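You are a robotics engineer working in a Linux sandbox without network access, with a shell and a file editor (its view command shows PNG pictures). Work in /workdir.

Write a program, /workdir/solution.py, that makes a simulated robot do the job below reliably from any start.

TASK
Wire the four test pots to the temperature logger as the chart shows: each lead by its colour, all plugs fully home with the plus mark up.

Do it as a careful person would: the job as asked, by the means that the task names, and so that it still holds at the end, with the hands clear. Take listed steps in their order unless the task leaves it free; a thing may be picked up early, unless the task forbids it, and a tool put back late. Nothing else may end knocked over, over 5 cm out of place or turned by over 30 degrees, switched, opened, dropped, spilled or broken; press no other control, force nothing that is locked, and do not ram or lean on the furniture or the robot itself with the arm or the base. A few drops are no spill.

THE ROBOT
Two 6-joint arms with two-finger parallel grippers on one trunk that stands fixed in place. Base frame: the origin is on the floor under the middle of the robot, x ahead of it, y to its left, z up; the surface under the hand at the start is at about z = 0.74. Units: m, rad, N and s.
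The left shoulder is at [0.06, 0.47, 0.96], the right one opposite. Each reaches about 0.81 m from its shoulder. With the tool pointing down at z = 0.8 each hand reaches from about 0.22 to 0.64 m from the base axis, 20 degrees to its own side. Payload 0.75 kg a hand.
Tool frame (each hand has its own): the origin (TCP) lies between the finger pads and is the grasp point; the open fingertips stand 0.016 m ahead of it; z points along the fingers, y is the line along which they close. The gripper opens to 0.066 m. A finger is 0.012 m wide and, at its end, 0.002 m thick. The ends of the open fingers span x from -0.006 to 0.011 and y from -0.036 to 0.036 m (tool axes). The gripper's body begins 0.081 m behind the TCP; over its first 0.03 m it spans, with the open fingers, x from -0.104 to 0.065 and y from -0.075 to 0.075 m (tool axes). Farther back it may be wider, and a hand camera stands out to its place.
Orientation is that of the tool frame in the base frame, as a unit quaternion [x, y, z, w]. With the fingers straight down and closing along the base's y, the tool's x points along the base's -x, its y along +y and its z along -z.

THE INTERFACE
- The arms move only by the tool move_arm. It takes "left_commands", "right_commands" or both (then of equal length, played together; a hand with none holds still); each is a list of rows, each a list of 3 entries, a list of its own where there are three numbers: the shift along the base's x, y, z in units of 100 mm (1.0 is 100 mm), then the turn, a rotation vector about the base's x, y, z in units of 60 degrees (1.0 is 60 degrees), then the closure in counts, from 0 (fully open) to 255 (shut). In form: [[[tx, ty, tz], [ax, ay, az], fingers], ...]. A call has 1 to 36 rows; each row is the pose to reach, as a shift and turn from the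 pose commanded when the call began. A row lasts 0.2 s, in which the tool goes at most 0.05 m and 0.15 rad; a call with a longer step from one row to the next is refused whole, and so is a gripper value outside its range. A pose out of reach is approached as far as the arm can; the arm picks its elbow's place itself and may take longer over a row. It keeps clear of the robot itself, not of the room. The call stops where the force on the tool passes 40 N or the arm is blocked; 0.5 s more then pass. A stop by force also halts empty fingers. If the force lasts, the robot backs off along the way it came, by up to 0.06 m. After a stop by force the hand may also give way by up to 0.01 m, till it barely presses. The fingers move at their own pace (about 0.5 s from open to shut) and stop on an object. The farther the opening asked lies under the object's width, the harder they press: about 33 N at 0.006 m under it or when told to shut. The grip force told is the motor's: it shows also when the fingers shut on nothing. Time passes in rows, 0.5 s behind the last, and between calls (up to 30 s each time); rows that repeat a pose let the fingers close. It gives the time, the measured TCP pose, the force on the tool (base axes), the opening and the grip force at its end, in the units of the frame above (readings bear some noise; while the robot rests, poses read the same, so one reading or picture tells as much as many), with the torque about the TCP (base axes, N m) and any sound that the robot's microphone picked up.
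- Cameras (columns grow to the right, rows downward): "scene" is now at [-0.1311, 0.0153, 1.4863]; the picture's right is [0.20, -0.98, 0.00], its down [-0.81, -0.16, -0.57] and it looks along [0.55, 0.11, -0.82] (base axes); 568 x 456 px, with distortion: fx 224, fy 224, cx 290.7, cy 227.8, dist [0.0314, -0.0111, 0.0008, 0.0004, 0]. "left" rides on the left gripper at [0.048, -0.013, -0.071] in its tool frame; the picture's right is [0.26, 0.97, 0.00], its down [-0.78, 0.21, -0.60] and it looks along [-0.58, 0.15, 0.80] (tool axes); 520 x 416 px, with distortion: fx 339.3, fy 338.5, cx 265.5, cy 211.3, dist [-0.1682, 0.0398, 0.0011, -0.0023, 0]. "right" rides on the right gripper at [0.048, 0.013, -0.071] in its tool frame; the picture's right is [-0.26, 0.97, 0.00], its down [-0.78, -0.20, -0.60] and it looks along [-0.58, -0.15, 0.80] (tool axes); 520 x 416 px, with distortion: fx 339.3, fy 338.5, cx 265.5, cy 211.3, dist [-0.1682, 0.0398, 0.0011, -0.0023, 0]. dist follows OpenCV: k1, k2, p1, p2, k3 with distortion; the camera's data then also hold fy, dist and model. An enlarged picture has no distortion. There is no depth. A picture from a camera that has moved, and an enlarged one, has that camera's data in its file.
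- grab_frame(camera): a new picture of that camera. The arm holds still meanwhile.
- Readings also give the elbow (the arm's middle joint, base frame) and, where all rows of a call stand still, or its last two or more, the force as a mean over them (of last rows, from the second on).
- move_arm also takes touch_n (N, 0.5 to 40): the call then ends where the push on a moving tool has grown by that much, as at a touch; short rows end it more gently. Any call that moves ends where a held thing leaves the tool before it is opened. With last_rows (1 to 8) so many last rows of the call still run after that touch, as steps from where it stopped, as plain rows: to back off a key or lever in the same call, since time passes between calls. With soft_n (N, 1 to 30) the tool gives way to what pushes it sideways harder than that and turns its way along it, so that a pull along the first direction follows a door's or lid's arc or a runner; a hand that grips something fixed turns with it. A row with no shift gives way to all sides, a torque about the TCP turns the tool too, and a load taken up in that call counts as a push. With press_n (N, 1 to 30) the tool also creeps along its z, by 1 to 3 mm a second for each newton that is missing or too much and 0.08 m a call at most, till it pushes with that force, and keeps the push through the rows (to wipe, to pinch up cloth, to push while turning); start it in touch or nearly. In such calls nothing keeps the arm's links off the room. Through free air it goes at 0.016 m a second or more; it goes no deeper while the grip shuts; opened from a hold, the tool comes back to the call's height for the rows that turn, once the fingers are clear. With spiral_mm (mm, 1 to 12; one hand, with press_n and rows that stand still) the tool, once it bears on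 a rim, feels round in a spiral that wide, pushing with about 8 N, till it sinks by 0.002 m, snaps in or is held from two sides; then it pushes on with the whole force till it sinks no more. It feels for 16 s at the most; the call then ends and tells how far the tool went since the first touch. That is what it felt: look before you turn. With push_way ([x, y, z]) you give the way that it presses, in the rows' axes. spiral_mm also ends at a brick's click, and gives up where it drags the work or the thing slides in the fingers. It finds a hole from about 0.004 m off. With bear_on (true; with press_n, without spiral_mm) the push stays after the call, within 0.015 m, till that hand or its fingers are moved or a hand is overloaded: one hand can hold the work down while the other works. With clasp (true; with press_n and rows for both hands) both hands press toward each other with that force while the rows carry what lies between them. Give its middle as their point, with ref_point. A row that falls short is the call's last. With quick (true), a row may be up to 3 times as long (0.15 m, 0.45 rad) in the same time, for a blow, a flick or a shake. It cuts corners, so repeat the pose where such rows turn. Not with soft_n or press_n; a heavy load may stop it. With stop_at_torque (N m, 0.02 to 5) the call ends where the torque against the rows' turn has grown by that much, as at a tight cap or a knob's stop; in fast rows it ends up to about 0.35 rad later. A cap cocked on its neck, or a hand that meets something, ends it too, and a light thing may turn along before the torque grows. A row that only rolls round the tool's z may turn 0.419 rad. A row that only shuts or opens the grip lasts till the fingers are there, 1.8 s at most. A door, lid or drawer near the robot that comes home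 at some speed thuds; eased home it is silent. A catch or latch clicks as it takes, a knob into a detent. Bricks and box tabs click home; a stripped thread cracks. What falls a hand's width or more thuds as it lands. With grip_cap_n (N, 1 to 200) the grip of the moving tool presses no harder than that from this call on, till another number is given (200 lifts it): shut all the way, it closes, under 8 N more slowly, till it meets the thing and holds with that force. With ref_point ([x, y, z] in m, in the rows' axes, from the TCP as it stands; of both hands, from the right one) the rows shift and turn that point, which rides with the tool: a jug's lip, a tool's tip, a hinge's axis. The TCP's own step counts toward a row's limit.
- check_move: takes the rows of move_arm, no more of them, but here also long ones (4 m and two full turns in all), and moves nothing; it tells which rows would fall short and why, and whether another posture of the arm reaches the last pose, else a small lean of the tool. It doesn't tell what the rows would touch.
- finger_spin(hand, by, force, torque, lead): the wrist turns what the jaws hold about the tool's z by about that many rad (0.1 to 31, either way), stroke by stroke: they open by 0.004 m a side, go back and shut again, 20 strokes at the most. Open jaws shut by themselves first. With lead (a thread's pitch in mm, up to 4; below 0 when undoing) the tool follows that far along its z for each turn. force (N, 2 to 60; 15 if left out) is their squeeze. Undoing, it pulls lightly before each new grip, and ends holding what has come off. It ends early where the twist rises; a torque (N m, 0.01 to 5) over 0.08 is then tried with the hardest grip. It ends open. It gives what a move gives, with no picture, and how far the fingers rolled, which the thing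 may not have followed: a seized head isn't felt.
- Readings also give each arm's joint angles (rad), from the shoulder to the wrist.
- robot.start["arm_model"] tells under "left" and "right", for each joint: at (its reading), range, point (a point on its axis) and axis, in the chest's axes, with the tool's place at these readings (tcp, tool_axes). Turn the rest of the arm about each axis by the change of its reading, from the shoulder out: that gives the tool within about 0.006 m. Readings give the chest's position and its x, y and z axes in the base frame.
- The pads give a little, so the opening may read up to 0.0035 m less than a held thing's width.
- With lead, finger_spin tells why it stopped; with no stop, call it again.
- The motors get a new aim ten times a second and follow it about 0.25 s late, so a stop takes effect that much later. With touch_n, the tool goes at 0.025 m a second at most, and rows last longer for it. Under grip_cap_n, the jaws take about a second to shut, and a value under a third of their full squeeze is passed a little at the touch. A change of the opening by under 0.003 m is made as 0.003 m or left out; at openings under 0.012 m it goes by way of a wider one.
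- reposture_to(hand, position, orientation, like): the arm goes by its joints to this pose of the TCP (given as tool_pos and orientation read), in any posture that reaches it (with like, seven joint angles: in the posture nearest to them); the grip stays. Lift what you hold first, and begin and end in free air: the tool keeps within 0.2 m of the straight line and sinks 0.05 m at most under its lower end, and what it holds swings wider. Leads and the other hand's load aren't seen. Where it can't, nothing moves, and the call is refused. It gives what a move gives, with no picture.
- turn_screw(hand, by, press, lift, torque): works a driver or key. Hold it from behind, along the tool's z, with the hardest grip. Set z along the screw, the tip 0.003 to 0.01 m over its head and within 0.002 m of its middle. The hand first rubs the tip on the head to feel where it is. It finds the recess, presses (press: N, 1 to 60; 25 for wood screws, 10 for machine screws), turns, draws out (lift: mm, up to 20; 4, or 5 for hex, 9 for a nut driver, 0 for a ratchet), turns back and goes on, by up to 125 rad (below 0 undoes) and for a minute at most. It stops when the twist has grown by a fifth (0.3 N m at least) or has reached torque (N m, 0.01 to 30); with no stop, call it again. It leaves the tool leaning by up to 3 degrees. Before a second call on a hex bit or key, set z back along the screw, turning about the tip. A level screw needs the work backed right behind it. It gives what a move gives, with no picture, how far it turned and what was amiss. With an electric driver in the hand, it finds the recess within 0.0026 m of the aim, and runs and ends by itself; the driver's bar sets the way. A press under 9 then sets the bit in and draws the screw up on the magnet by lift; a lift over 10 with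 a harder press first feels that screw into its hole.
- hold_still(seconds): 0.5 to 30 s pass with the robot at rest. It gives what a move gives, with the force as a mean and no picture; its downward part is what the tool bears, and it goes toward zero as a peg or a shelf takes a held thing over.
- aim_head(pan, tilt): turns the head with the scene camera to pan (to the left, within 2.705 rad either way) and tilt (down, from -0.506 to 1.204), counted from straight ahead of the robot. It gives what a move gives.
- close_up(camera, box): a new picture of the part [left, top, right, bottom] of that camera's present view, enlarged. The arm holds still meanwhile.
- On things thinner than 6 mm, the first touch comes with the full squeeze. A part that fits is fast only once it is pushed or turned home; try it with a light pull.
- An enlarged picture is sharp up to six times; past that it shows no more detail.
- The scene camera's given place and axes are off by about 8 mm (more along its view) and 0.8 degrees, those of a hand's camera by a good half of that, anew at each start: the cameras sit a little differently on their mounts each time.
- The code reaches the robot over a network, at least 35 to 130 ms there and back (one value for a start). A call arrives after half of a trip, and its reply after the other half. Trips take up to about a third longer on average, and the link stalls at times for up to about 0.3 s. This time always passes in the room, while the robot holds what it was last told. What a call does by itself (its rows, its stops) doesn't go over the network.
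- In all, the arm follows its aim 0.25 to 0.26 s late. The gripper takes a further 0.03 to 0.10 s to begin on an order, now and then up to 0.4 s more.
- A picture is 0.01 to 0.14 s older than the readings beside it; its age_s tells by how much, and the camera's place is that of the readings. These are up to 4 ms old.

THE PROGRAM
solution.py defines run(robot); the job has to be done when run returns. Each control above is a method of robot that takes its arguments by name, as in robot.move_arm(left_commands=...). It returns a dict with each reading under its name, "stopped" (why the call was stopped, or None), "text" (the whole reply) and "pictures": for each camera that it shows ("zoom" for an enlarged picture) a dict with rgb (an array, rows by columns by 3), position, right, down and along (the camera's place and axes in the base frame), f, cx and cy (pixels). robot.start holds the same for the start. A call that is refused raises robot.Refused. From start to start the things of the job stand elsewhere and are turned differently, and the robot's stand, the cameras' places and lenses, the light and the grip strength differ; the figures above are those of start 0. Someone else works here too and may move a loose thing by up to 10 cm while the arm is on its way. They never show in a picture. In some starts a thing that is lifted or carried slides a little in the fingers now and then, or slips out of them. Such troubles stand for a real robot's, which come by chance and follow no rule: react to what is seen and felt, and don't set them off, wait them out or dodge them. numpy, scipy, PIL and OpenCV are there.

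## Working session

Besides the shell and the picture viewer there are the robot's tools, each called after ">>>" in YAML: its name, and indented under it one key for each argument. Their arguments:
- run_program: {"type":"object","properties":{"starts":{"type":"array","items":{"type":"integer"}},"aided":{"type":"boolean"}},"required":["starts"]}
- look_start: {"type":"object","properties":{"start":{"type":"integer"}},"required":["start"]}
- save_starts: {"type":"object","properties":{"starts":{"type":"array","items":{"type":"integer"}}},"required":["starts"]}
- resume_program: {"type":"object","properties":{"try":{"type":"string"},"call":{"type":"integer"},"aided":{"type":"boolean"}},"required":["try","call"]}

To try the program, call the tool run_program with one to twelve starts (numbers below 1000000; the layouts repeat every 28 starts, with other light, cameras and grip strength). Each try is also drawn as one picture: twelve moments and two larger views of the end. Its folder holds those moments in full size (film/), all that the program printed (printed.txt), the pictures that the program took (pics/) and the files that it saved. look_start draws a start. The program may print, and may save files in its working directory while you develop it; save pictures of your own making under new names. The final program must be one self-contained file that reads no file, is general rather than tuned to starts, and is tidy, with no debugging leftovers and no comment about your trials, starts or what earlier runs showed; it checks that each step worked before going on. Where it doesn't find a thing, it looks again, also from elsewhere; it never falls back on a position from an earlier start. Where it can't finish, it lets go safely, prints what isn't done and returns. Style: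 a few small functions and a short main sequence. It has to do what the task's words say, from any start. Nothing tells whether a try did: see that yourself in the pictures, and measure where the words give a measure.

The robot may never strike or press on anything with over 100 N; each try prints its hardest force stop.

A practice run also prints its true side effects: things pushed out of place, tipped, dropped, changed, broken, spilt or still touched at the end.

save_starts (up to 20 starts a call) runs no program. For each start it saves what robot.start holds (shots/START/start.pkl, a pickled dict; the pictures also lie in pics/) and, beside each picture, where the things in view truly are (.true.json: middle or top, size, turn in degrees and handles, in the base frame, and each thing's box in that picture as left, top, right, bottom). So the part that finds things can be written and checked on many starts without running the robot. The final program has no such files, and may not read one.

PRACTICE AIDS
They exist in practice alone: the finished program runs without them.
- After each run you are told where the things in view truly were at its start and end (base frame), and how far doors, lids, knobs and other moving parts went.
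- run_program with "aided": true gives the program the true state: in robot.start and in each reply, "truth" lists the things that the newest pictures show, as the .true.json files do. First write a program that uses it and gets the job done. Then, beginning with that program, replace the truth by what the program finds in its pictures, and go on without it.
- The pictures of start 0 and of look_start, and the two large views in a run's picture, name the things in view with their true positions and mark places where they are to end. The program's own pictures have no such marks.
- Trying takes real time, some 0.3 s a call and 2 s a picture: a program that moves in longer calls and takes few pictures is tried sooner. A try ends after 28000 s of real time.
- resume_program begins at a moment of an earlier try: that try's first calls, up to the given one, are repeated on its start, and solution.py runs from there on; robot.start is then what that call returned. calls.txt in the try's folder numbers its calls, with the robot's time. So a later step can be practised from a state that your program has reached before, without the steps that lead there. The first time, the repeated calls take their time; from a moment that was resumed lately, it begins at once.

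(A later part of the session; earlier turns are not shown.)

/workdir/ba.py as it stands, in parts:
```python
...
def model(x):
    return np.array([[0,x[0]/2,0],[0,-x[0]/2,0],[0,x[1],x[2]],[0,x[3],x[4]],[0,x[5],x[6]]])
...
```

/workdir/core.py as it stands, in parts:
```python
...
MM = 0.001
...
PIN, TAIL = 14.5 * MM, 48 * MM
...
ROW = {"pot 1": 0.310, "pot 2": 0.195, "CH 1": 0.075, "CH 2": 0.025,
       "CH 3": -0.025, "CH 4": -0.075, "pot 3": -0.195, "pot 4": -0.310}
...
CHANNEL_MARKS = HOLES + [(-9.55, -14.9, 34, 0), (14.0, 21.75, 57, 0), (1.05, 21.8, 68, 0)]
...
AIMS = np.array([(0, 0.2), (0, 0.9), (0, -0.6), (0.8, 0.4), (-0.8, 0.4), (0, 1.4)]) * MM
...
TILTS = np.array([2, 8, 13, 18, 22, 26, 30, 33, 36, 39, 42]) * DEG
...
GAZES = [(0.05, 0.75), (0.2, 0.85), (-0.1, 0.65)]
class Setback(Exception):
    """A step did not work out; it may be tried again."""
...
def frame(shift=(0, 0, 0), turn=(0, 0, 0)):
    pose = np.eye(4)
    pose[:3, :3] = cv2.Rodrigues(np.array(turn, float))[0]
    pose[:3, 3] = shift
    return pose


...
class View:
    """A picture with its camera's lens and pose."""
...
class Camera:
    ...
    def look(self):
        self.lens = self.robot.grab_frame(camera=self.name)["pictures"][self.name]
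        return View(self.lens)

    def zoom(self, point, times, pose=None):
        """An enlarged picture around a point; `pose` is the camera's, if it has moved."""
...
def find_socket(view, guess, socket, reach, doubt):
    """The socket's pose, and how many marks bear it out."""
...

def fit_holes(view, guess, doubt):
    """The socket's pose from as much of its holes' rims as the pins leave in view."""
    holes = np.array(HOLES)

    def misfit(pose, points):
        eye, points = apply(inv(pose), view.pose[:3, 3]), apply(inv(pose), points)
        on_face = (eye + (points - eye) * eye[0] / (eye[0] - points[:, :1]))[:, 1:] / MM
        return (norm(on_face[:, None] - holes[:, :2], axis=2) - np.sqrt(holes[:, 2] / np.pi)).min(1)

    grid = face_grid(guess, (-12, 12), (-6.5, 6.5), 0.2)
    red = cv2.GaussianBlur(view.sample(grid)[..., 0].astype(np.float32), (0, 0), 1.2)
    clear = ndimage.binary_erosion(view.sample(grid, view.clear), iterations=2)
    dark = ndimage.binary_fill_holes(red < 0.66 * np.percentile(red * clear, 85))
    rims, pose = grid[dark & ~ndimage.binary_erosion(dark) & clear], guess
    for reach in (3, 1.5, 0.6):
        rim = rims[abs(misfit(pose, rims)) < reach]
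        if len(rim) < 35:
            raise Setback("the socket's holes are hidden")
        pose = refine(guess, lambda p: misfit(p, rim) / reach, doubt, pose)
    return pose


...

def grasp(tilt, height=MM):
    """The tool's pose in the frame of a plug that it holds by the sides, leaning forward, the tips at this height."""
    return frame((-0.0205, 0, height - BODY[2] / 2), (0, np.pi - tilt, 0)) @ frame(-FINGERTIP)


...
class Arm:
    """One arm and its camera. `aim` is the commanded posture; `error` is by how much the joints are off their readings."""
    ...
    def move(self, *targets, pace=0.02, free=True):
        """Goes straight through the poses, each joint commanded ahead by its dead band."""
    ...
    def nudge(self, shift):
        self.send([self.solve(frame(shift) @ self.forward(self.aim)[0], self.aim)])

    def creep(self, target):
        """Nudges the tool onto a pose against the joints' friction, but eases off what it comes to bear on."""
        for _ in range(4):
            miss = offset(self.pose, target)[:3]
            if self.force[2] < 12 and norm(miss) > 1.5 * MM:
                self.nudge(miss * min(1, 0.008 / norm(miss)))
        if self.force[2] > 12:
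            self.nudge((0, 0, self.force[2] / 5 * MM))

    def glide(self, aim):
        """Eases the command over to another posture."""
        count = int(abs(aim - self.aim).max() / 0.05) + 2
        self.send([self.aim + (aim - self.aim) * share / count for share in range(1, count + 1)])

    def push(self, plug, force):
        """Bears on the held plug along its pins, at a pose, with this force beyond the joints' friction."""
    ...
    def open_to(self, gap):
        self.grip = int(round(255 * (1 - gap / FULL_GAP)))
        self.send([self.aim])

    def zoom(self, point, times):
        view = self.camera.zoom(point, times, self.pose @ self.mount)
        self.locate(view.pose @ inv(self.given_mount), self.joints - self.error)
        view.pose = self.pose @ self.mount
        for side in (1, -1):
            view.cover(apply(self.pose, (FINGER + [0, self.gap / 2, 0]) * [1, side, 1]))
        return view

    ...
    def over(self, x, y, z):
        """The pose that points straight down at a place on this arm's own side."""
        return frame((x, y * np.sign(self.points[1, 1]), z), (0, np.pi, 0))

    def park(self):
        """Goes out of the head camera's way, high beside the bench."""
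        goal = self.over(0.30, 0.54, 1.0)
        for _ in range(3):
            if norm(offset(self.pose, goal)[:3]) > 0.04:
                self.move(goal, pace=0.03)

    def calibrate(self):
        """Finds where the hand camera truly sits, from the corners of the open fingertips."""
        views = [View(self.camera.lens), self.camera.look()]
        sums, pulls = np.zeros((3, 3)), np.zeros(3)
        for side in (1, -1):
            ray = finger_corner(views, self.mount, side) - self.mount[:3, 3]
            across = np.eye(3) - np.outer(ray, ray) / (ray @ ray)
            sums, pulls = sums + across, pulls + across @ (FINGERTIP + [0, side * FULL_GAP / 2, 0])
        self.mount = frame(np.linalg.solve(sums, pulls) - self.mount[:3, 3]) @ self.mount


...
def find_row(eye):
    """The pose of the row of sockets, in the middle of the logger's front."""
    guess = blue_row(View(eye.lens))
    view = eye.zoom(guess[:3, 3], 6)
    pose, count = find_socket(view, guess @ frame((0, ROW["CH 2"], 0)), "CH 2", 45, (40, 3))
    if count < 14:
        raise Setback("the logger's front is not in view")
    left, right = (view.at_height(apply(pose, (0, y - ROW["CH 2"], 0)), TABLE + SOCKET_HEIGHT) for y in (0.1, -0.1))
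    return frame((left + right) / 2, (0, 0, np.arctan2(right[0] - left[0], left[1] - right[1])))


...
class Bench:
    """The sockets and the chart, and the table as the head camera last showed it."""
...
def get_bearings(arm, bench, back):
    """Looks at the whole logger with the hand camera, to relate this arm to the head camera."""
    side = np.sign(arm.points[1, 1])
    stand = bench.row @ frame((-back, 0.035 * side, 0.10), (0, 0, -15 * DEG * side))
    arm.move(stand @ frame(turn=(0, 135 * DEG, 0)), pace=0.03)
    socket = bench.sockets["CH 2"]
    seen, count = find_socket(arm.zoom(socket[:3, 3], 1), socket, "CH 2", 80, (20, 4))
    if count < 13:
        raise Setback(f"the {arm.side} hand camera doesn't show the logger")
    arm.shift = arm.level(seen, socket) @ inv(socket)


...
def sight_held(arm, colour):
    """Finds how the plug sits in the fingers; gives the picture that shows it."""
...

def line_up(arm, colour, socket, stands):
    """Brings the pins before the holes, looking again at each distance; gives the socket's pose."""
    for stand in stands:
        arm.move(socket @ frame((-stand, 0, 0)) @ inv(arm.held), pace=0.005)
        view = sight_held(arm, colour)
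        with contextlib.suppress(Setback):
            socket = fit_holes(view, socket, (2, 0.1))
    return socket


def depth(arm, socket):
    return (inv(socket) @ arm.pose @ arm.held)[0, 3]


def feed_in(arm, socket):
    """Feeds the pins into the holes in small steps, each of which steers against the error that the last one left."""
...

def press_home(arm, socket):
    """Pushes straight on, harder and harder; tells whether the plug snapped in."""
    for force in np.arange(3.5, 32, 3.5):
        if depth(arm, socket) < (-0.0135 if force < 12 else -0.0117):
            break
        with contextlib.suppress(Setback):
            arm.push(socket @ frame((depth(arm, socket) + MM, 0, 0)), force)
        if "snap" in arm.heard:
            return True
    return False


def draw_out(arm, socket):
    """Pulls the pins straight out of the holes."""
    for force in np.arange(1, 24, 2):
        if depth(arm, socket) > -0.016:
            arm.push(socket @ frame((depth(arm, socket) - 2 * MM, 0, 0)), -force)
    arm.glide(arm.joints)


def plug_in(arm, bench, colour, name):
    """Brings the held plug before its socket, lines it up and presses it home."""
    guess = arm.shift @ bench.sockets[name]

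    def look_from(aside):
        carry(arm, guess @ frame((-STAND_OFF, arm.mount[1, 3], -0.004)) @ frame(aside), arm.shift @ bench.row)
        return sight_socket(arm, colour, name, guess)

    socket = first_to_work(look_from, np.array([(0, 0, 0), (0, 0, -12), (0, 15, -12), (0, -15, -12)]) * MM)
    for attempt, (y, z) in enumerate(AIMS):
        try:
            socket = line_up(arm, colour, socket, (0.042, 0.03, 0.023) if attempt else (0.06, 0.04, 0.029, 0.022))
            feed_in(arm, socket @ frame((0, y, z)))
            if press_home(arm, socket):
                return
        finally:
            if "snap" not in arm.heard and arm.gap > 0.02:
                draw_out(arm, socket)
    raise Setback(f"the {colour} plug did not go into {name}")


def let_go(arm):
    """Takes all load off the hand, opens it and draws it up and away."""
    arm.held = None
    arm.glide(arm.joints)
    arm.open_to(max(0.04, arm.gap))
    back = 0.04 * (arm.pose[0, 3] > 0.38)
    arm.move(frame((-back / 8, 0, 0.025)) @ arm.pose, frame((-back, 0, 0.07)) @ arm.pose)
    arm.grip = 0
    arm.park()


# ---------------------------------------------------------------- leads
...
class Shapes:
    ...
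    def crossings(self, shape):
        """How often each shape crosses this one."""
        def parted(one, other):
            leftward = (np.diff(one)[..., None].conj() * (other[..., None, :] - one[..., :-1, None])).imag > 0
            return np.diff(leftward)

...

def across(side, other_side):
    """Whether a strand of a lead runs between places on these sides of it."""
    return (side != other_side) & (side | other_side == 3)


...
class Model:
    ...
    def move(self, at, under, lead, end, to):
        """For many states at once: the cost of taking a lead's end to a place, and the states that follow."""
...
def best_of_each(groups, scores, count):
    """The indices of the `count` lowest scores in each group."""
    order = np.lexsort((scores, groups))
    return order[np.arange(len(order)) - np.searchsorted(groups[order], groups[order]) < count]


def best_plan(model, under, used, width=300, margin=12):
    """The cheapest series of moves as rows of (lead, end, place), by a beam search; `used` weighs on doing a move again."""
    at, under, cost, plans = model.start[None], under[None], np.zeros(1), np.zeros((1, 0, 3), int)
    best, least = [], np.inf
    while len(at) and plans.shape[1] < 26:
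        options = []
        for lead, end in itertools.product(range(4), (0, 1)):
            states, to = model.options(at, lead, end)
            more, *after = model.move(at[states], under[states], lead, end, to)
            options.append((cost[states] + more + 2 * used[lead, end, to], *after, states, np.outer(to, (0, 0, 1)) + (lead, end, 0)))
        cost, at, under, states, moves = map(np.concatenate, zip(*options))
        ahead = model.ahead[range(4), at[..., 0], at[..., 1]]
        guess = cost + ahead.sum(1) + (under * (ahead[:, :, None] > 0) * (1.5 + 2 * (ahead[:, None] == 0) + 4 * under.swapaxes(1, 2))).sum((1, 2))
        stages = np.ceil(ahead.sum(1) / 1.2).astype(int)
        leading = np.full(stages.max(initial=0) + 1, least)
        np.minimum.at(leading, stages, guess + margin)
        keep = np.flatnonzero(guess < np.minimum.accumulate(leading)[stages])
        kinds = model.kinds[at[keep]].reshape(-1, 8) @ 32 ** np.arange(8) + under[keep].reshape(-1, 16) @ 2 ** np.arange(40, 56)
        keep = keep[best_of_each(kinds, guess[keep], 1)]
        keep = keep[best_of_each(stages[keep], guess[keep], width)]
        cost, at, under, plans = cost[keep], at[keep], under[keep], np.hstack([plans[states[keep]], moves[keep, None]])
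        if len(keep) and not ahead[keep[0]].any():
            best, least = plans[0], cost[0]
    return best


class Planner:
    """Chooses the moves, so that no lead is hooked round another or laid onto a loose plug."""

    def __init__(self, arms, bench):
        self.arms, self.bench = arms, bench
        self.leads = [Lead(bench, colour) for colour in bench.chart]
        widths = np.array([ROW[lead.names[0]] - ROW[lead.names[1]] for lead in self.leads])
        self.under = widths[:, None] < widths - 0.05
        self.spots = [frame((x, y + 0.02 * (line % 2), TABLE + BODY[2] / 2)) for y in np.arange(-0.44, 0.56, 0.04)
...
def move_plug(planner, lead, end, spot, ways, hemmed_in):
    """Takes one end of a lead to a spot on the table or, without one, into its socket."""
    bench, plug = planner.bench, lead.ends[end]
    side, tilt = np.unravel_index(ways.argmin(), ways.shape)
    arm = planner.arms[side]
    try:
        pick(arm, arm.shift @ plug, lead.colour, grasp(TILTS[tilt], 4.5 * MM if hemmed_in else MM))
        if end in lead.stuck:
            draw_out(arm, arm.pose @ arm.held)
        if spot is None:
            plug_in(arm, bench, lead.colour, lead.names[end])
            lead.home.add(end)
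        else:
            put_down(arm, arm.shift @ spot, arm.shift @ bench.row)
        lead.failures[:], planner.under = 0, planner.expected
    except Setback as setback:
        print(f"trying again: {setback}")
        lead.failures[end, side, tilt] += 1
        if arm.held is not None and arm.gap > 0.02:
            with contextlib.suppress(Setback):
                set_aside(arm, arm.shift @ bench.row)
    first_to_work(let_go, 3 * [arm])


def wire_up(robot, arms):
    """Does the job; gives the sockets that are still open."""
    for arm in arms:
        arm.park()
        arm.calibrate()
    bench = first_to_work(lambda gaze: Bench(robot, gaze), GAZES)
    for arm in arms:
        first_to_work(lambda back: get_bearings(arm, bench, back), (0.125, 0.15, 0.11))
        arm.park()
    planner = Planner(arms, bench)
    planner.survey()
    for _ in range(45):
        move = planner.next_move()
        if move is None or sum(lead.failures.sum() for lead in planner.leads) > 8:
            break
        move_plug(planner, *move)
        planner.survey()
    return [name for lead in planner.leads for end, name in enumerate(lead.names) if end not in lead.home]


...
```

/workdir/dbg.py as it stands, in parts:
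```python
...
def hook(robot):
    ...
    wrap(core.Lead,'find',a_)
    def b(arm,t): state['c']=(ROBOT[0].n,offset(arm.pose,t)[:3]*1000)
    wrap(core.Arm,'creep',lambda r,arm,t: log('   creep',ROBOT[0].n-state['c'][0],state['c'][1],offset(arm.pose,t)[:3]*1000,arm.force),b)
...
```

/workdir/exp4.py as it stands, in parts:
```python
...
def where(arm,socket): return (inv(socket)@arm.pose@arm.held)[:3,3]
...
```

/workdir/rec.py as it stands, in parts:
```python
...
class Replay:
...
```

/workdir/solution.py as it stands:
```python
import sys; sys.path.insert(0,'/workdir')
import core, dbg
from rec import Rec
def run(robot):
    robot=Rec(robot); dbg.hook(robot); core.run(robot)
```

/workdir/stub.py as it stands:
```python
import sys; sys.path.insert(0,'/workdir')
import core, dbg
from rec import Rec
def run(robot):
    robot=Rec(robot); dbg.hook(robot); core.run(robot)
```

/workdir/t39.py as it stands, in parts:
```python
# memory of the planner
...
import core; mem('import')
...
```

```bash
cd /workdir && cat > t43.py <<'E'
# insertion statistics
import re,glob,sys,numpy as np
np.set_printoptions(precision=1,suppress=True,linewidth=200)
A=[]
for f in sorted(sum([glob.glob(f'runs/{r}_*/log.txt') for r in sys.argv[1:]],[])):
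    cur=None; holes=[]
    for l in open(f):
        if 'plug_in ' in l and 'FAILED' not in l: name=l.split('plug_in')[1].strip()
        if ' pick ' in l and 'FAILED' not in l: who=' '.join(l.split()[2:5])
        if 'holes' in l and 'FAILED' not in l: holes.append('n' if 'none' in l else 'y')
        m=re.search(r'(entered|push [\d.]+) \[([^\]]*)\]',l)
        if m:
            v=np.array(m[2].split(),float)
            if m[1]=='entered': cur=dict(run=f.split('/')[1],n=l.split()[0],x=[v[0]],ok=False,name=name,who=who,holes=''.join(holes)); A.append(cur); holes=[]
            else: cur['x'].append(v[0]); cur['ok']|='snap' in l
        if 'push FAILED' in l: cur['x'].append(np.nan)
A=[a for a in A if a['run'] not in ('030_start325','029_start307')]
ok=[a for a in A if a['ok']]
print(len(A),len(ok),np.bincount([len(a['x'])-1 for a in ok]))
for k in range(0,7):
    v=np.array([a['x'][k]-(a['x'][0] if k else 0) for a in ok if len(a['x'])>k+1]); v=v[~np.isnan(v)]
    if len(v): print(k*3.5,len(v),np.percentile(v,[0,1,5,50,95,100]))
for a in A:
    x=np.array(a['x'])
    if not a['ok'] or len(x)>7 or (len(x)>4 and x[3]-x[0]<2.5): print(a['run'],a['n'],a['name'],a['who'],a['holes'],a['ok'],x)
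E
python3 t43.py 026 027 029 030; awk -F'[# ]' '$2>=450 && $2<=479' runs/030_start332/log.txt | cut -c1-170;  python3 -c "
import cv2,numpy as np,glob
fs=[f for f in sorted(glob.glob('runs/030_start332/ov/4[67]*')+glob.glob('runs/030_start332/ov/5[03]*')) if 'holes' in f or 'sock' in f or 'fail' in f]
print(fs)
ims=[cv2.imread(f) for f in fs][-8:]
cv2.imwrite('v/b.png',np.vstack([np.hstack(ims[:4]),np.hstack(ims[4:8])]))"
```

```text
270 231 [  0   0   0   6  88 115  18   3   1]
0.0 231 [-13.5 -13.3 -12.9 -11.1 -10.1  -8.6]
3.5 231 [0.1 0.1 0.4 1.5 3.3 4.2]
7.0 231 [1.1 1.3 1.9 4.  5.6 6.8]
10.5 225 [1.5 2.7 4.2 5.9 7.9 9.8]
14.0 137 [ 2.1  4.7  5.4  7.1  9.9 10.6]
17.5 22 [ 2.3  3.2  6.5  8.5 10.1 10.8]
21.0 4 [3.1 3.2 3.7 7.8 9.1 9.2]
026_start58 #126 pot 1 left yellow 26 yyyy False [-13.6]
026_start59 #357 CH 3 left yellow 33 yyyy True [-11.3 -10.3  -7.1  -6.8  -5.5  -4.8  -4.3  -0.3]
026_start65 #364 CH 3 left yellow 36 yyyy False [-12.  -10.8  -9.5  -8.9  -7.   -6.2  -5.8   nan]
026_start65 #394 CH 3 left yellow 36 yyn False [-12.2 -12.  -11.9  -8.5  -6.3  -5.8  -5.7   nan]
026_start65 #424 CH 3 left yellow 36 yyy False [-12.5 -12.3 -10.2  -8.9  -7.6  -6.1  -6.   -5.8   nan]
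026_start65 #451 CH 3 left yellow 36 ynn False [-14.1]
026_start65 #468 CH 3 left yellow 36 yyn False [-13.2 -13.  -13.  -12.7]
026_start65 #489 CH 3 left yellow 36 yyn False [-12.1 -12.   -9.5  -6.4  -6.2  -6.2  -6.2  -6.1  -6.2   nan]
026_start68 #266 CH 1 left green 26 yyyy False [-14.]
027_start87 #370 pot 3 right orange 22 yyyy False [-13.9]
027_start94 #481 CH 4 right orange 30 yyyy False [-13.8]
029_start280 #70 CH 2 left purple 26 yyyy False [-13.1 -13.  -12.9  -9.5  -6.6  -6.1  -5.7   nan  -3.4   nan]
029_start281 #435 CH 4 right orange 30 yyyy False [-14.]
029_start281 #452 CH 4 right orange 30 yyy False [-13.6]
029_start287 #150 CH 2 left purple 30 yyyy False [-13.6]
029_start287 #251 pot 1 left yellow 26 yyyy False [-14.5]
029_start287 #535 CH 4 right orange 30 yyyy False [-14.1]
029_start291 #129 pot 1 left yellow 26 yyyy False [-15.3]
029_start291 #148 pot 1 left yellow 26 yyy True [-9.6 -9.  -8.5 -8.1 -7.5 -7.3 -6.5 -2. ]
029_start291 #211 CH 3 left yellow 36 yyyy False [-14.]
029_start291 #350 pot 2 left green 22 yyyy False [-14.6]
029_start291 #416 CH 1 left green 26 yyyy False [-15.2]
029_start291 #434 CH 1 left green 26 yyy True [-9.7 -9.  -8.4 -7.2 -4.5 -2.8]
029_start301 #152 CH 2 left purple 36 yyyy False [-12.5 -12.3 -12.2 -12. ]
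029_start304 #640 pot 3 right orange 22 yyyy False [-13.6]
029_start305 #367 pot 2 left green 22 yyyy False [-13.9]
030_start317 #57 CH 2 left purple 30 yyyy False [-13.7]
030_start317 #76 CH 2 left purple 30 yyn False [-13.8]
030_start317 #94 CH 2 left purple 30 yyy False [-14.4]
030_start317 #247 CH 3 left yellow 36 yyyy False [-14.3]
030_start317 #265 CH 3 left yellow 36 yny True [-13.2  -9.8  -7.4  -6.8  -5.7  -4.8  -4.   -0.2]
030_start317 #583 pot 1 left yellow 22 yyyy False [-14.]
030_start323 #605 CH 4 right orange 30 yyyy False [-13.6]
030_start326 #431 CH 3 left yellow 36 ynyy True [-10.7  -9.4  -8.2  -4.9  -3.5  -2.3  -2.1   nan   1.4]
030_start328 #53 CH 3 left yellow 26 yyyy False [-13.9]
030_start328 #171 pot 1 left yellow 22 yyyy False [-14.3]
030_start328 #426 CH 1 left green 26 yyyy False [-14.]
030_start328 #445 CH 1 left green 26 yyy True [-8.8 -8.1 -6.6 -6.4 -4.3 -1.5]
030_start331 #132 CH 3 left yellow 36 yyyy False [-13.  -13.  -12.9 -12.8]
030_start331 #226 pot 1 left yellow 22 yyyy False [-14.5]
030_start332 #448 CH 1 left green 26 nnyy False [-14.1]
030_start332 #466 CH 1 left green 26 yyy False [-12.5 -12.4 -12.3 -12.2]
030_start332 #487 CH 1 left green 26 yyn False [-11.7 -11.3 -11.2 -11.1 -11.1 -11.  -10.8 -10.3  -8.5  -6.8]
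030_start332 #515 CH 1 left green 26 yyy False [-10.2 -10.   -9.9  -9.8  -9.7  -9.6  -9.1  -8.8  -7.    6. ]
030_start332 #662 pot 3 right orange 22 yyyy False [-14.7]
#452    holes [-0.1  0.2  0.6] at [-43.4  -0.5   0.3] [ 0.2 -0.2 -0.4]
#454    holes [-0.7 -0.1  0. ] at [-29.9   0.7   0.5] [-0.2 -0.2  0.1]
#456    holes [-0.8 -0.1  0.3] at [-21.7  -1.   -0.4] [-0.2 -0.1  0.1]
#466   entered [-12.5  -0.8  -1.8] [0.1 0.7 0. ] [-15.    5.9   2.1] held [-2.6  0.2 -0.8] [ 0.4  0.5 -0.3] q [1.88, -0.62, 0.51]
#467    push 3.5 [-12.4  -0.8  -1.8] [0.1 0.7 0. ] [-13.8   4.1   3.9] 
#468    push 7.0 [-12.3  -0.8  -1.9] [0.2 0.7 0. ] [-14.   -0.3   3.3] 
#469    push 10.5 [-12.2  -0.9  -2. ] [0.2 0.7 0. ] [-17.6   0.1   3.5] 
#469   draw_out
#470    push -1.0 [-15.   -1.6  -2.5] [0.2 0.6 0. ] [ 8.6 -5.8 -6.1] 
#471    push -3.0 [-19.9  -2.4  -2.9] [ 0.3  0.5 -0.4] [ 7.9 -5.8 -5.9] 
#474    holes [-0.3  0.2  0.4] at [-41.6  -1.1  -0.3] [ 0.  -0.1  0.1]
#476    holes [-0.8 -0.2  0.5] at [-30.3   2.1   1.2] [0.2 0.  0.2]
#478    holes none at [-22.6  -1.2   1.4] [-0.4 -0.3 -0.3]
['runs/030_start332/ov/474holes.jpg', 'runs/030_start332/ov/476holes.jpg', 'runs/030_start332/ov/478holesfail.jpg', 'runs/030_start332/ov/502holes.jpg', 'runs/030_start332/ov/504holes.jpg', 'runs/030_start332/ov/506holes.jpg', 'runs/030_start332/ov/531plugfail.jpg']Traceback (most recent call last):
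  File "<string>", line 6, in <module>
    cv2.imwrite('v/b.png',np.vstack([np.hstack(ims[:4]),np.hstack(ims[4:8])]))
                          ~~~~~~~~~^^^^^^^^^^^^^^^^^^^^^^^^^^^^^^^^^^^^^^^^^^
    return _nx.concatenate(arrs, 0, dtype=dtype, casting=casting)
           ~~~~~~~~~~~~~~~^^^^^^^^^^^^^^^^^^^^^^^^^^^^^^^^^^^^^^^
ValueError: all the input array dimensions except for the concatenation axis must match exactly, but along dimension 1, the array at index 0 has size 2080 and the array at index 1 has size 1560
```

View /workdir/v/b.png

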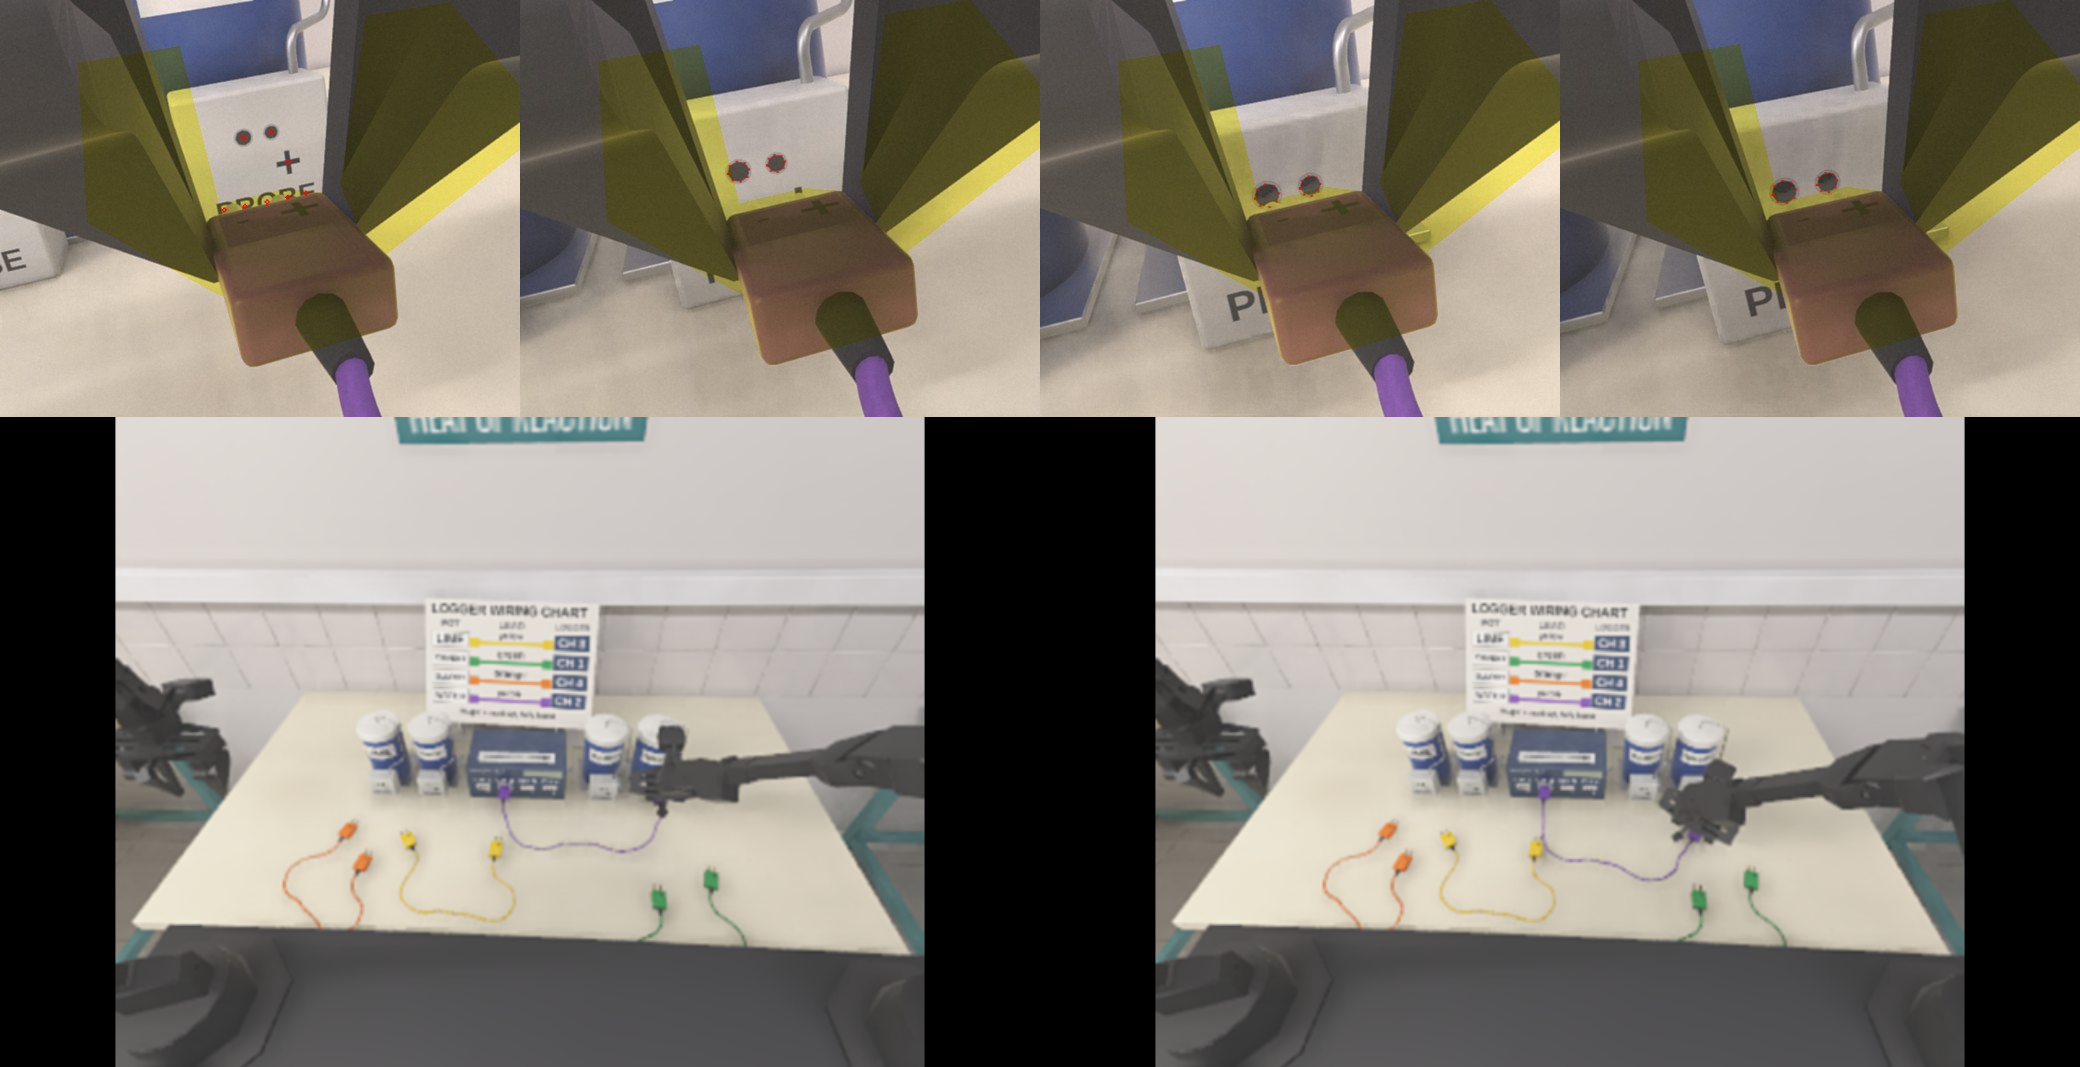

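```bash
cd /workdir && sed -n '/^def pick/,/^def carry/p;/^def put_down/,/^def sight_socket/p' core_h.py; grep -h "creep" runs/030_start3{16,17,20,23,26,28,31,32}/log.txt | python3 -c "
import sys,re,numpy as np
np.set_printoptions(precision=1,suppress=True,linewidth=200)
R=[]
for l in sys.stdin:
    v=[np.array(x.split(),float) for x in re.findall(r'\[([^\]]*)\]',l)]; R.append(np.r_[int(l.split()[2]),v[0],v[1],v[2]])
R=np.array(R)
k=np.where(abs(R[:,3])<7)[0]; k=k[(k<len(R)-2)]
for name,S in (('hover',R[k]),('down',R[k+1])):
    print(name,len(S)); print(np.percentile(S,[2,10,50,90,98],axis=0))
S=R[k+1]
for lo,hi in ((-9,-2.5),(-2.5,-1.5),(-1.5,-1),(-1,-.5),(-.5,0),(0,9)):
    m=(S[:,6]>=lo)&(S[:,6]<hi); print(lo,hi,m.sum(),np.percentile(S[m,9],[10,50,90]))
"
```

```text
def pick(arm, plug, colour, hold):
    """Takes a plug by its sides."""
    arm.move(plug @ frame((-0.01, 0, 0.05)) @ hold, pace=0.03)
    for height in (0.03, 0.015):
        plug = sight_plug(arm, plug, colour)
        arm.move(raised(plug, height) @ hold)
    arm.open_to(NARROW_GAP)
    plug = sight_plug(arm, plug, colour)
    arm.move(raised(plug, 0.008) @ hold, plug @ hold, free=False)
    arm.glide(arm.joints)
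    arm.open_to(0)
    if abs(arm.gap - BODY[1] + MM) > 1.5 * MM:
        raise Setback(f"the fingers did not close on the {colour} plug's sides")
    arm.held = inv(hold) @ frame((hold @ inv(arm.pose) @ plug)[:3, 3] * [1, 0, 1])
    sight_held(arm, colour)


def carry(arm, goal, row):
def put_down(arm, spot, row):
    carry(arm, raised(spot, 0.015), row)
    arm.move(spot @ inv(arm.held), pace=0.005, free=False)


def sight_socket(arm, colour, name, guess):
hover 134
[[  0.   -2.8  -2.4  -5.5  -1.1  -1.5  -1.3  -8.8 -12.4   0.5]
 [  0.   -1.3  -1.5  -3.6  -0.8  -0.9  -0.9  -6.8  -9.    1.6]
 [  1.   -0.    0.   -1.9   0.1  -0.2   0.2  -3.7  -0.1   3. ]
 [  4.    1.6   1.6  -0.8   0.9   1.    1.3   2.4   8.9   4.3]
 [  4.    2.5   3.2   0.9   1.4   1.3   2.8   3.7  15.7   4.7]]
down 134
[[  1.   -1.1  -1.5 -13.3  -2.   -1.8  -2.7 -12.  -15.    2.6]
 [  2.   -0.8  -0.9 -12.9  -1.   -1.2  -2.2  -9.8 -11.3   4.3]
 [  3.    0.1  -0.2 -11.8  -0.1   0.   -1.1  -5.2   1.4   8.8]
 [  5.    0.9   1.  -10.2   1.    1.7  -0.5   1.9  10.9  11.7]
 [  5.    1.4   1.3  -2.2   1.7   2.4  -0.    5.5  15.6  12.3]]
-9 -2.5 5 [ 8.7  9.4 10.5]
-2.5 -1.5 27 [ 7.3 10.6 12.2]
-1.5 -1 38 [ 5.2  9.1 11.7]
-1 -0.5 49 [ 4.5  8.6 10.7]
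-0.5 0 12 [3.5 6.7 8.6]
0 9 3 [2.4 2.5 3.1]
```

```bash
cd /workdir && python3 - <<'E'
s=open('core.py').read()
def rep(a,b):
    global s
    assert s.count(a)==1,(s.count(a),a)
    s=s.replace(a,b)
rep('''def fit_holes(view, guess, doubt):''','''def find_logger(view, guess, reach, doubt):
    """The pose of CH 2; as the channels look alike, the marks of all four have to bear it out."""
    pose, _ = find_socket(view, guess, "CH 2", reach, doubt)
    for name in ("CH 2", "CH 1", "CH 3"):
        with contextlib.suppress(Setback):
            seen, count = find_socket(view, pose @ frame((0, ROW[name] - ROW["CH 2"], 0)), "CH 2", 12, doubt)
            if count > 3 * len(CHANNEL_MARKS):
                return seen
    raise Setback("the logger's front is not in view")


def fit_holes(view, guess, doubt):''')
rep('''    pose, count = find_socket(view, guess @ frame((0, ROW["CH 2"], 0)), "CH 2", 45, (40, 3))
    if count < 14:
        raise Setback("the logger's front is not in view")
''','''    pose = find_logger(view, guess @ frame((0, ROW["CH 2"], 0)), 45, (40, 3))
''')
rep('''    seen, count = find_socket(arm.zoom(socket[:3, 3], 1), socket, "CH 2", 80, (20, 4))
    if count < 13:
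        raise Setback(f"the {arm.side} hand camera doesn't show the logger")
''','''    seen = find_logger(arm.zoom(socket[:3, 3], 1), socket, 80, (20, 4))
''')
open('core.py','w').write(s)
E
cat > t44.py <<'E'
# replay the start of recorded runs up to the bearings
import glob,os,pickle,cv2,core,rec,numpy as np,sys
from core import *
np.set_printoptions(precision=0,suppress=True)
def load(run):
    out=[]
    with open(f'/workdir/runs/{run}/rec.pkl','rb') as f:
        for _ in range(24):
            try: e=pickle.load(f)
            except EOFError: break
            for v in e[2]['pictures'].values(): v['rgb']=cv2.imdecode(v['rgb'],1)
            out.append(e)
    return out
rec.load=load
counts=[]; f0=core.find_socket
def fs(*a):
    r=f0(*a); counts.append(r[1]); return r
core.find_socket=fs
for run in sorted(os.path.basename(os.path.dirname(f)) for r in sys.argv[1:] for f in glob.glob(f'runs/{r}_*/rec.pkl')):
    R=rec.Replay(run); counts.clear()
    try:
        arms=[Arm(R,s) for s in ('left','right')]
        for a in arms: a.park(); a.calibrate()
        b=Bench(R,GAZES[0])
        for a in arms: get_bearings(a,b,0.125); a.park()
        print(run,counts,(arms[0].shift-arms[1].shift)[:3,3]*1000)
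    except (Setback,SystemExit) as e: print(run,counts,'!!',e)
E
python3 t44.py 017 019 020 026 027 029 030 2>&1 | cut -c1-110
```

```text
017_start12 [20, 20] !! the chart's green lead is not in view
017_start13 [20, 20] !! the chart's green lead is not in view
017_start14 [20, 20] !! the chart's green lead is not in view
017_start15 [20, 20] !! the chart's yellow lead is not in view
017_start16 [20, 20] !! the chart's green lead is not in view
017_start17 [20, 20] !! the chart's green lead is not in view
017_start18 [20, 20] !! the chart's green lead is not in view
017_start19 [20, 20] !! the chart's green lead is not in view
017_start20 [20, 20] !! the chart's green lead is not in view
017_start21 [20, 20] !! the chart's green lead is not in view
017_start22 [20, 20] !! the chart's green lead is not in view
017_start23 [20, 20] !! the chart's green lead is not in view
019_start40 [20, 20, 18, 18, 19, 19] [ 9. -3. -4.]
019_start50 [20, 20, 19, 19, 19, 19] [ 0. -4.  0.]
020_start30 [20, 20, 18, 18, 18, 18] [-2. -6. -4.]
020_start31 [20, 20, 20, 20, 18, 18] [ 3. -5.  2.]
020_start32 [20, 20, 20, 20, 18, 18] [-0. -8.  1.]
020_start35 [20, 20, 19, 19, 20, 20] [-0.  3.  1.]
020_start46 [20, 20, 20, 20, 18, 18] [ 8.  3. -1.]
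020_start54 [20, 20, 20, 20, 18, 18] [ 4.  0. -6.]
026_start58 [20, 20, 20, 20, 19, 19] [ 3. -1. -1.]
026_start59 [20, 20, 19, 19, 18, 18] [ 3. -5.  2.]
026_start62 [20, 20, 20, 20, 18, 18] [1. 3. 4.]
026_start65 [20, 20, 20, 20, 18, 18] [-0. -3. -1.]
026_start68 [20, 20, 18, 18, 18, 18] [ 4. -0. -3.]
026_start69 [20, 20, 20, 20, 19, 19] [ 3. -1.  5.]
027_start82 [20, 20, 20, 20, 18, 18] [ 7. -3.  1.]
027_start86 [20, 20, 19, 19, 16, 16] [ 1. -7. -2.]
027_start87 [20, 20, 19, 19, 18, 18] [ 3. -1.  1.]
027_start93 [20, 20, 20, 20, 18, 18] [ 5. -4.  3.]
027_start94 [20, 20, 18, 18, 17, 17] [  5. -10.   4.]
027_start97 [20, 20, 18, 18, 18, 18] [ 3. -0.  3.]
029_start280 [20, 20, 19, 19, 18, 18] [-7. -4.  1.]
029_start281 [20, 20, 20, 20, 18, 18] [ 7. -3.  3.]
029_start284 [20, 20, 20, 20, 18, 18] [-3. -9.  3.]
029_start287 [20, 20, 19, 19, 20, 20] [ 8.  3. -3.]
029_start291 [20, 20, 19, 19, 18, 18] [ 6. -2. -5.]
029_start296 [20, 20, 20, 20, 18, 18] [-2.  2.  8.]
029_start297 [20, 20, 19, 19, 20, 20] [-0. -8. -4.]
029_start298 [20, 20, 20, 20, 19, 19] [ 8. -1.  0.]
029_start301 [20, 20, 20, 20, 20, 20] [ 2.  9. -0.]
029_start304 [20, 20, 20, 20, 18, 18] [8. 3. 1.]
029_start305 [20, 20, 19, 19, 18, 18] [ 2. -1.  1.]
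029_start307 [20, 20, 18, 18, 20, 20] [ 4. -3. -1.]
030_start310 [20, 20, 15, 15, 20, 19, 19] [-3. -4. -0.]
030_start316 [20, 20, 20, 20, 18, 18] [ 8. -4.  1.]
030_start317 [20, 20, 20, 20, 20, 20] [ 3. -5. -2.]
030_start320 [20, 20, 18, 18, 20, 20] [ 5. -6.  0.]
030_start323 [20, 20, 18, 18, 18, 18] [ 5. -4. -2.]
030_start325 [20, 20, 20, 20, 20, 20] [11. -2. -3.]
030_start326 [20, 20, 20, 20, 18, 18] [ 5. -2.  1.]
030_start328 [20, 20, 20, 20, 19, 19] [ 4. -4.  3.]
030_start331 [20, 20, 20, 20, 19, 19] [-1.  4. -7.]
030_start332 [20, 20, 20, 20, 19, 19] [ 3.  2. -1.]
030_start334 [20, 20, 20, 20, 20, 20] [ 6. -4.  1.]
030_start335 [20, 20, 20, 20, 18, 18] [ 2. -4.  0.]
```

```bash
cd /workdir && python3 - <<'E'
s=open('core.py').read()
def rep(a,b):
    global s
    assert s.count(a)==1,(s.count(a),a)
    s=s.replace(a,b)
def between(a,b,new):
    global s
    i=s.index(a); j=s.index(b,i); s=s[:i]+new+s[j:]
between('def best_plan(','class Planner:','''def shortlist(model, cost, at, under, bound, width=300, margin=12):
    """The indices of the most promising states at each stage of the work, no two of them alike."""
    ahead = model.ahead[range(4), at[..., 0], at[..., 1]]
    hindrance = under * (ahead[:, :, None] > 0) * (1.5 + 2 * (ahead[:, None] == 0) + 4 * under.swapaxes(1, 2))
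    guess = cost + ahead.sum(1) + hindrance.sum((1, 2))
    stages = np.ceil(ahead.sum(1) / 1.2).astype(int)
    leading = np.full(stages.max(initial=0) + 1, bound)
    np.minimum.at(leading, stages, guess + margin)
    keep = np.flatnonzero(guess < np.minimum.accumulate(leading)[stages])
    kinds = np.c_[model.kinds[at[keep]].reshape(-1, 8), under[keep].reshape(-1, 16)]
    keep = keep[best_of_each(kinds @ 2 ** np.r_[0:40:5, 40:56], guess[keep], 1)]
    return keep[best_of_each(stages[keep], guess[keep], width)]


def best_plan(model, under, used):
    """The cheapest series of moves as rows of (lead, end, place), by a beam search; `used` weighs on repeats."""
    cost, at, under, plans = np.zeros(1), model.start[None], under[None], np.zeros((1, 0, 3), int)
    best, least = [], np.inf
    while len(at) and plans.shape[1] < 26:
        options = []
        for lead, end in itertools.product(range(4), (0, 1)):
            states, to = model.options(at, lead, end)
            more, *after = model.move(at[states], under[states], lead, end, to)
            after = cost[states] + more + 2 * used[lead, end, to], *after
            keep = shortlist(model, *after, least)
            moves = np.outer(to[keep], (0, 0, 1)) + (lead, end, 0)
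            options.append([values[keep] for values in after] + [np.hstack([plans[states[keep]], moves[:, None]])])
        options = [np.concatenate(values) for values in zip(*options)]
        keep = shortlist(model, *options[:3], least)
        cost, at, under, plans = (values[keep] for values in options)
        if len(at) and (at[0] < 8).all():
            best, least = plans[0], cost[0]
    return best


''')
between('        def parted(one, other):','def across(','''        def parts(start, end, one, other):
            way = (end - start).conj()
            return ((way * (one - start)).imag > 0) != ((way * (other - start)).imag > 0)

        pieces = self.points[:, :-1], self.points[:, 1:]
        return sum((parts(*piece, *pieces) & parts(*pieces, *piece)).sum(1) for piece in itertools.pairwise(self.points[shape]))


''')
rep('''        views = [View(self.camera.lens), self.camera.look()]
''','''        views = [View(self.camera.lens)]
        for y in (0.3, 0.4):
            self.move(self.over(0.30, y, 1.0), pace=0.03)
            views.append(self.camera.look())
''')
rep('''        arm.park()
        arm.calibrate()
''','''        arm.calibrate()
        arm.park()
''')
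rep('def grasp(tilt, height=MM):','def grasp(tilt, height=1.8 * MM):')
rep('grasp(TILTS[tilt], 4.5 * MM if hemmed_in else MM)','grasp(TILTS[tilt], 4.5 * MM) if hemmed_in else grasp(TILTS[tilt])')
rep('''            if self.force[2] < 12 and norm(miss) > 1.5 * MM:
                self.nudge(miss * min(1, 0.008 / norm(miss)))
        if self.force[2] > 12:
            self.nudge((0, 0, self.force[2] / 5 * MM))
''','''            if self.force[2] < 9 and norm(miss) > 1.5 * MM:
                self.nudge(miss * min(1, 0.008 / norm(miss)))
        if self.force[2] > 9:
            self.glide(self.joints)
''')
rep('''    arm.open_to(0)
''','''    with contextlib.suppress(Setback):
        arm.open_to(0)
''')
between('def line_up(','def depth(','''def line_up(arm, colour, socket, stands, doubt):
    """Brings the pins before the holes, looking again at each distance; gives the socket's pose."""
    for stand in stands:
        arm.move(socket @ frame((-stand, 0, 0)) @ inv(arm.held), pace=0.005)
        view = sight_held(arm, colour)
        with contextlib.suppress(Setback):
            socket = fit_holes(view, socket, (doubt, 2, 2, 0.1, 0.1, 0.1))
    return socket


''')
between('def press_home(','def draw_out(','''def press_home(arm, socket):
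    """Pushes straight on, harder and harder as long as the pins have entered; tells whether the plug snapped in."""
    start = depth(arm, socket)
    for force in np.arange(3.5, 32, 3.5):
        if start < MM - PIN or force > 12 and depth(arm, socket) < start + 1.2 * MM:
            break
        with contextlib.suppress(Setback):
            arm.push(socket @ frame((depth(arm, socket) + MM, 0, 0)), force)
        if "snap" in arm.heard:
            return True
    return False


''')
between('    for attempt, (y, z) in enumerate(AIMS):','        finally:','''    stands, doubt = (0.06, 0.04, 0.029, 0.022), 2
    for y, z in AIMS:
        try:
            socket = line_up(arm, colour, socket, stands, doubt)
            feed_in(arm, socket @ frame((0, y, z)))
            touch = depth(arm, socket)
            if press_home(arm, socket):
                return
            if depth(arm, socket) < touch + 1.2 * MM:
                socket, doubt = socket @ frame((touch + PIN - 0.3 * MM, 0, 0)), 0.1
            stands = (0.042, 0.03, 0.023)
''')
open('core.py','w').write(s)
E
python3 t39.py
```

```text
import 91 MB max 91 now
load 155 MB max 100 now
planner 155 MB max 134 now
courses 0.1s 155 MB max 134 now
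__init__ 0.3s 155 MB max 149 now
crossings 0.0s 155 MB max 149 now
crossings 0.0s 155 MB max 149 now
crossings 0.0s 155 MB max 149 now
crossings 0.0s 155 MB max 149 now
costs_ahead 0.1s 166 MB max 166 now
costs_ahead 0.1s 166 MB max 166 now
costs_ahead 0.1s 166 MB max 166 now
costs_ahead 0.1s 166 MB max 166 now
best_plan 11.3s 236 MB max 161 now
(3130, 3130) (116, 116, 116)
c31.2 oR>34,36 yR>38,10(5.7) pR>43,4 pL>* gL>29,-6 gR>34,-12 pR>* yR>* yL>* gL>34,20 gR>* gL>* oR>29,6(3.3) oL>29,14 oR>* oL>*
courses 0.1s 236 MB max 161 now
__init__ 0.3s 236 MB max 182 now
crossings 0.0s 236 MB max 182 now
crossings 0.0s 236 MB max 182 now
crossings 0.0s 236 MB max 182 now
crossings 0.0s 236 MB max 182 now
costs_ahead 0.1s 236 MB max 199 now
costs_ahead 0.1s 236 MB max 199 now
costs_ahead 0.1s 236 MB max 199 now
costs_ahead 0.0s 236 MB max 199 now
best_plan 11.0s 247 MB max 219 now
```

```bash
cd /workdir && cp stub.py solution.py && sed -i 's/def b(arm,t): state/def b(arm,t,*a): state/' dbg.py && python3 -c "import core,dbg"
```

```text
(no output)
```

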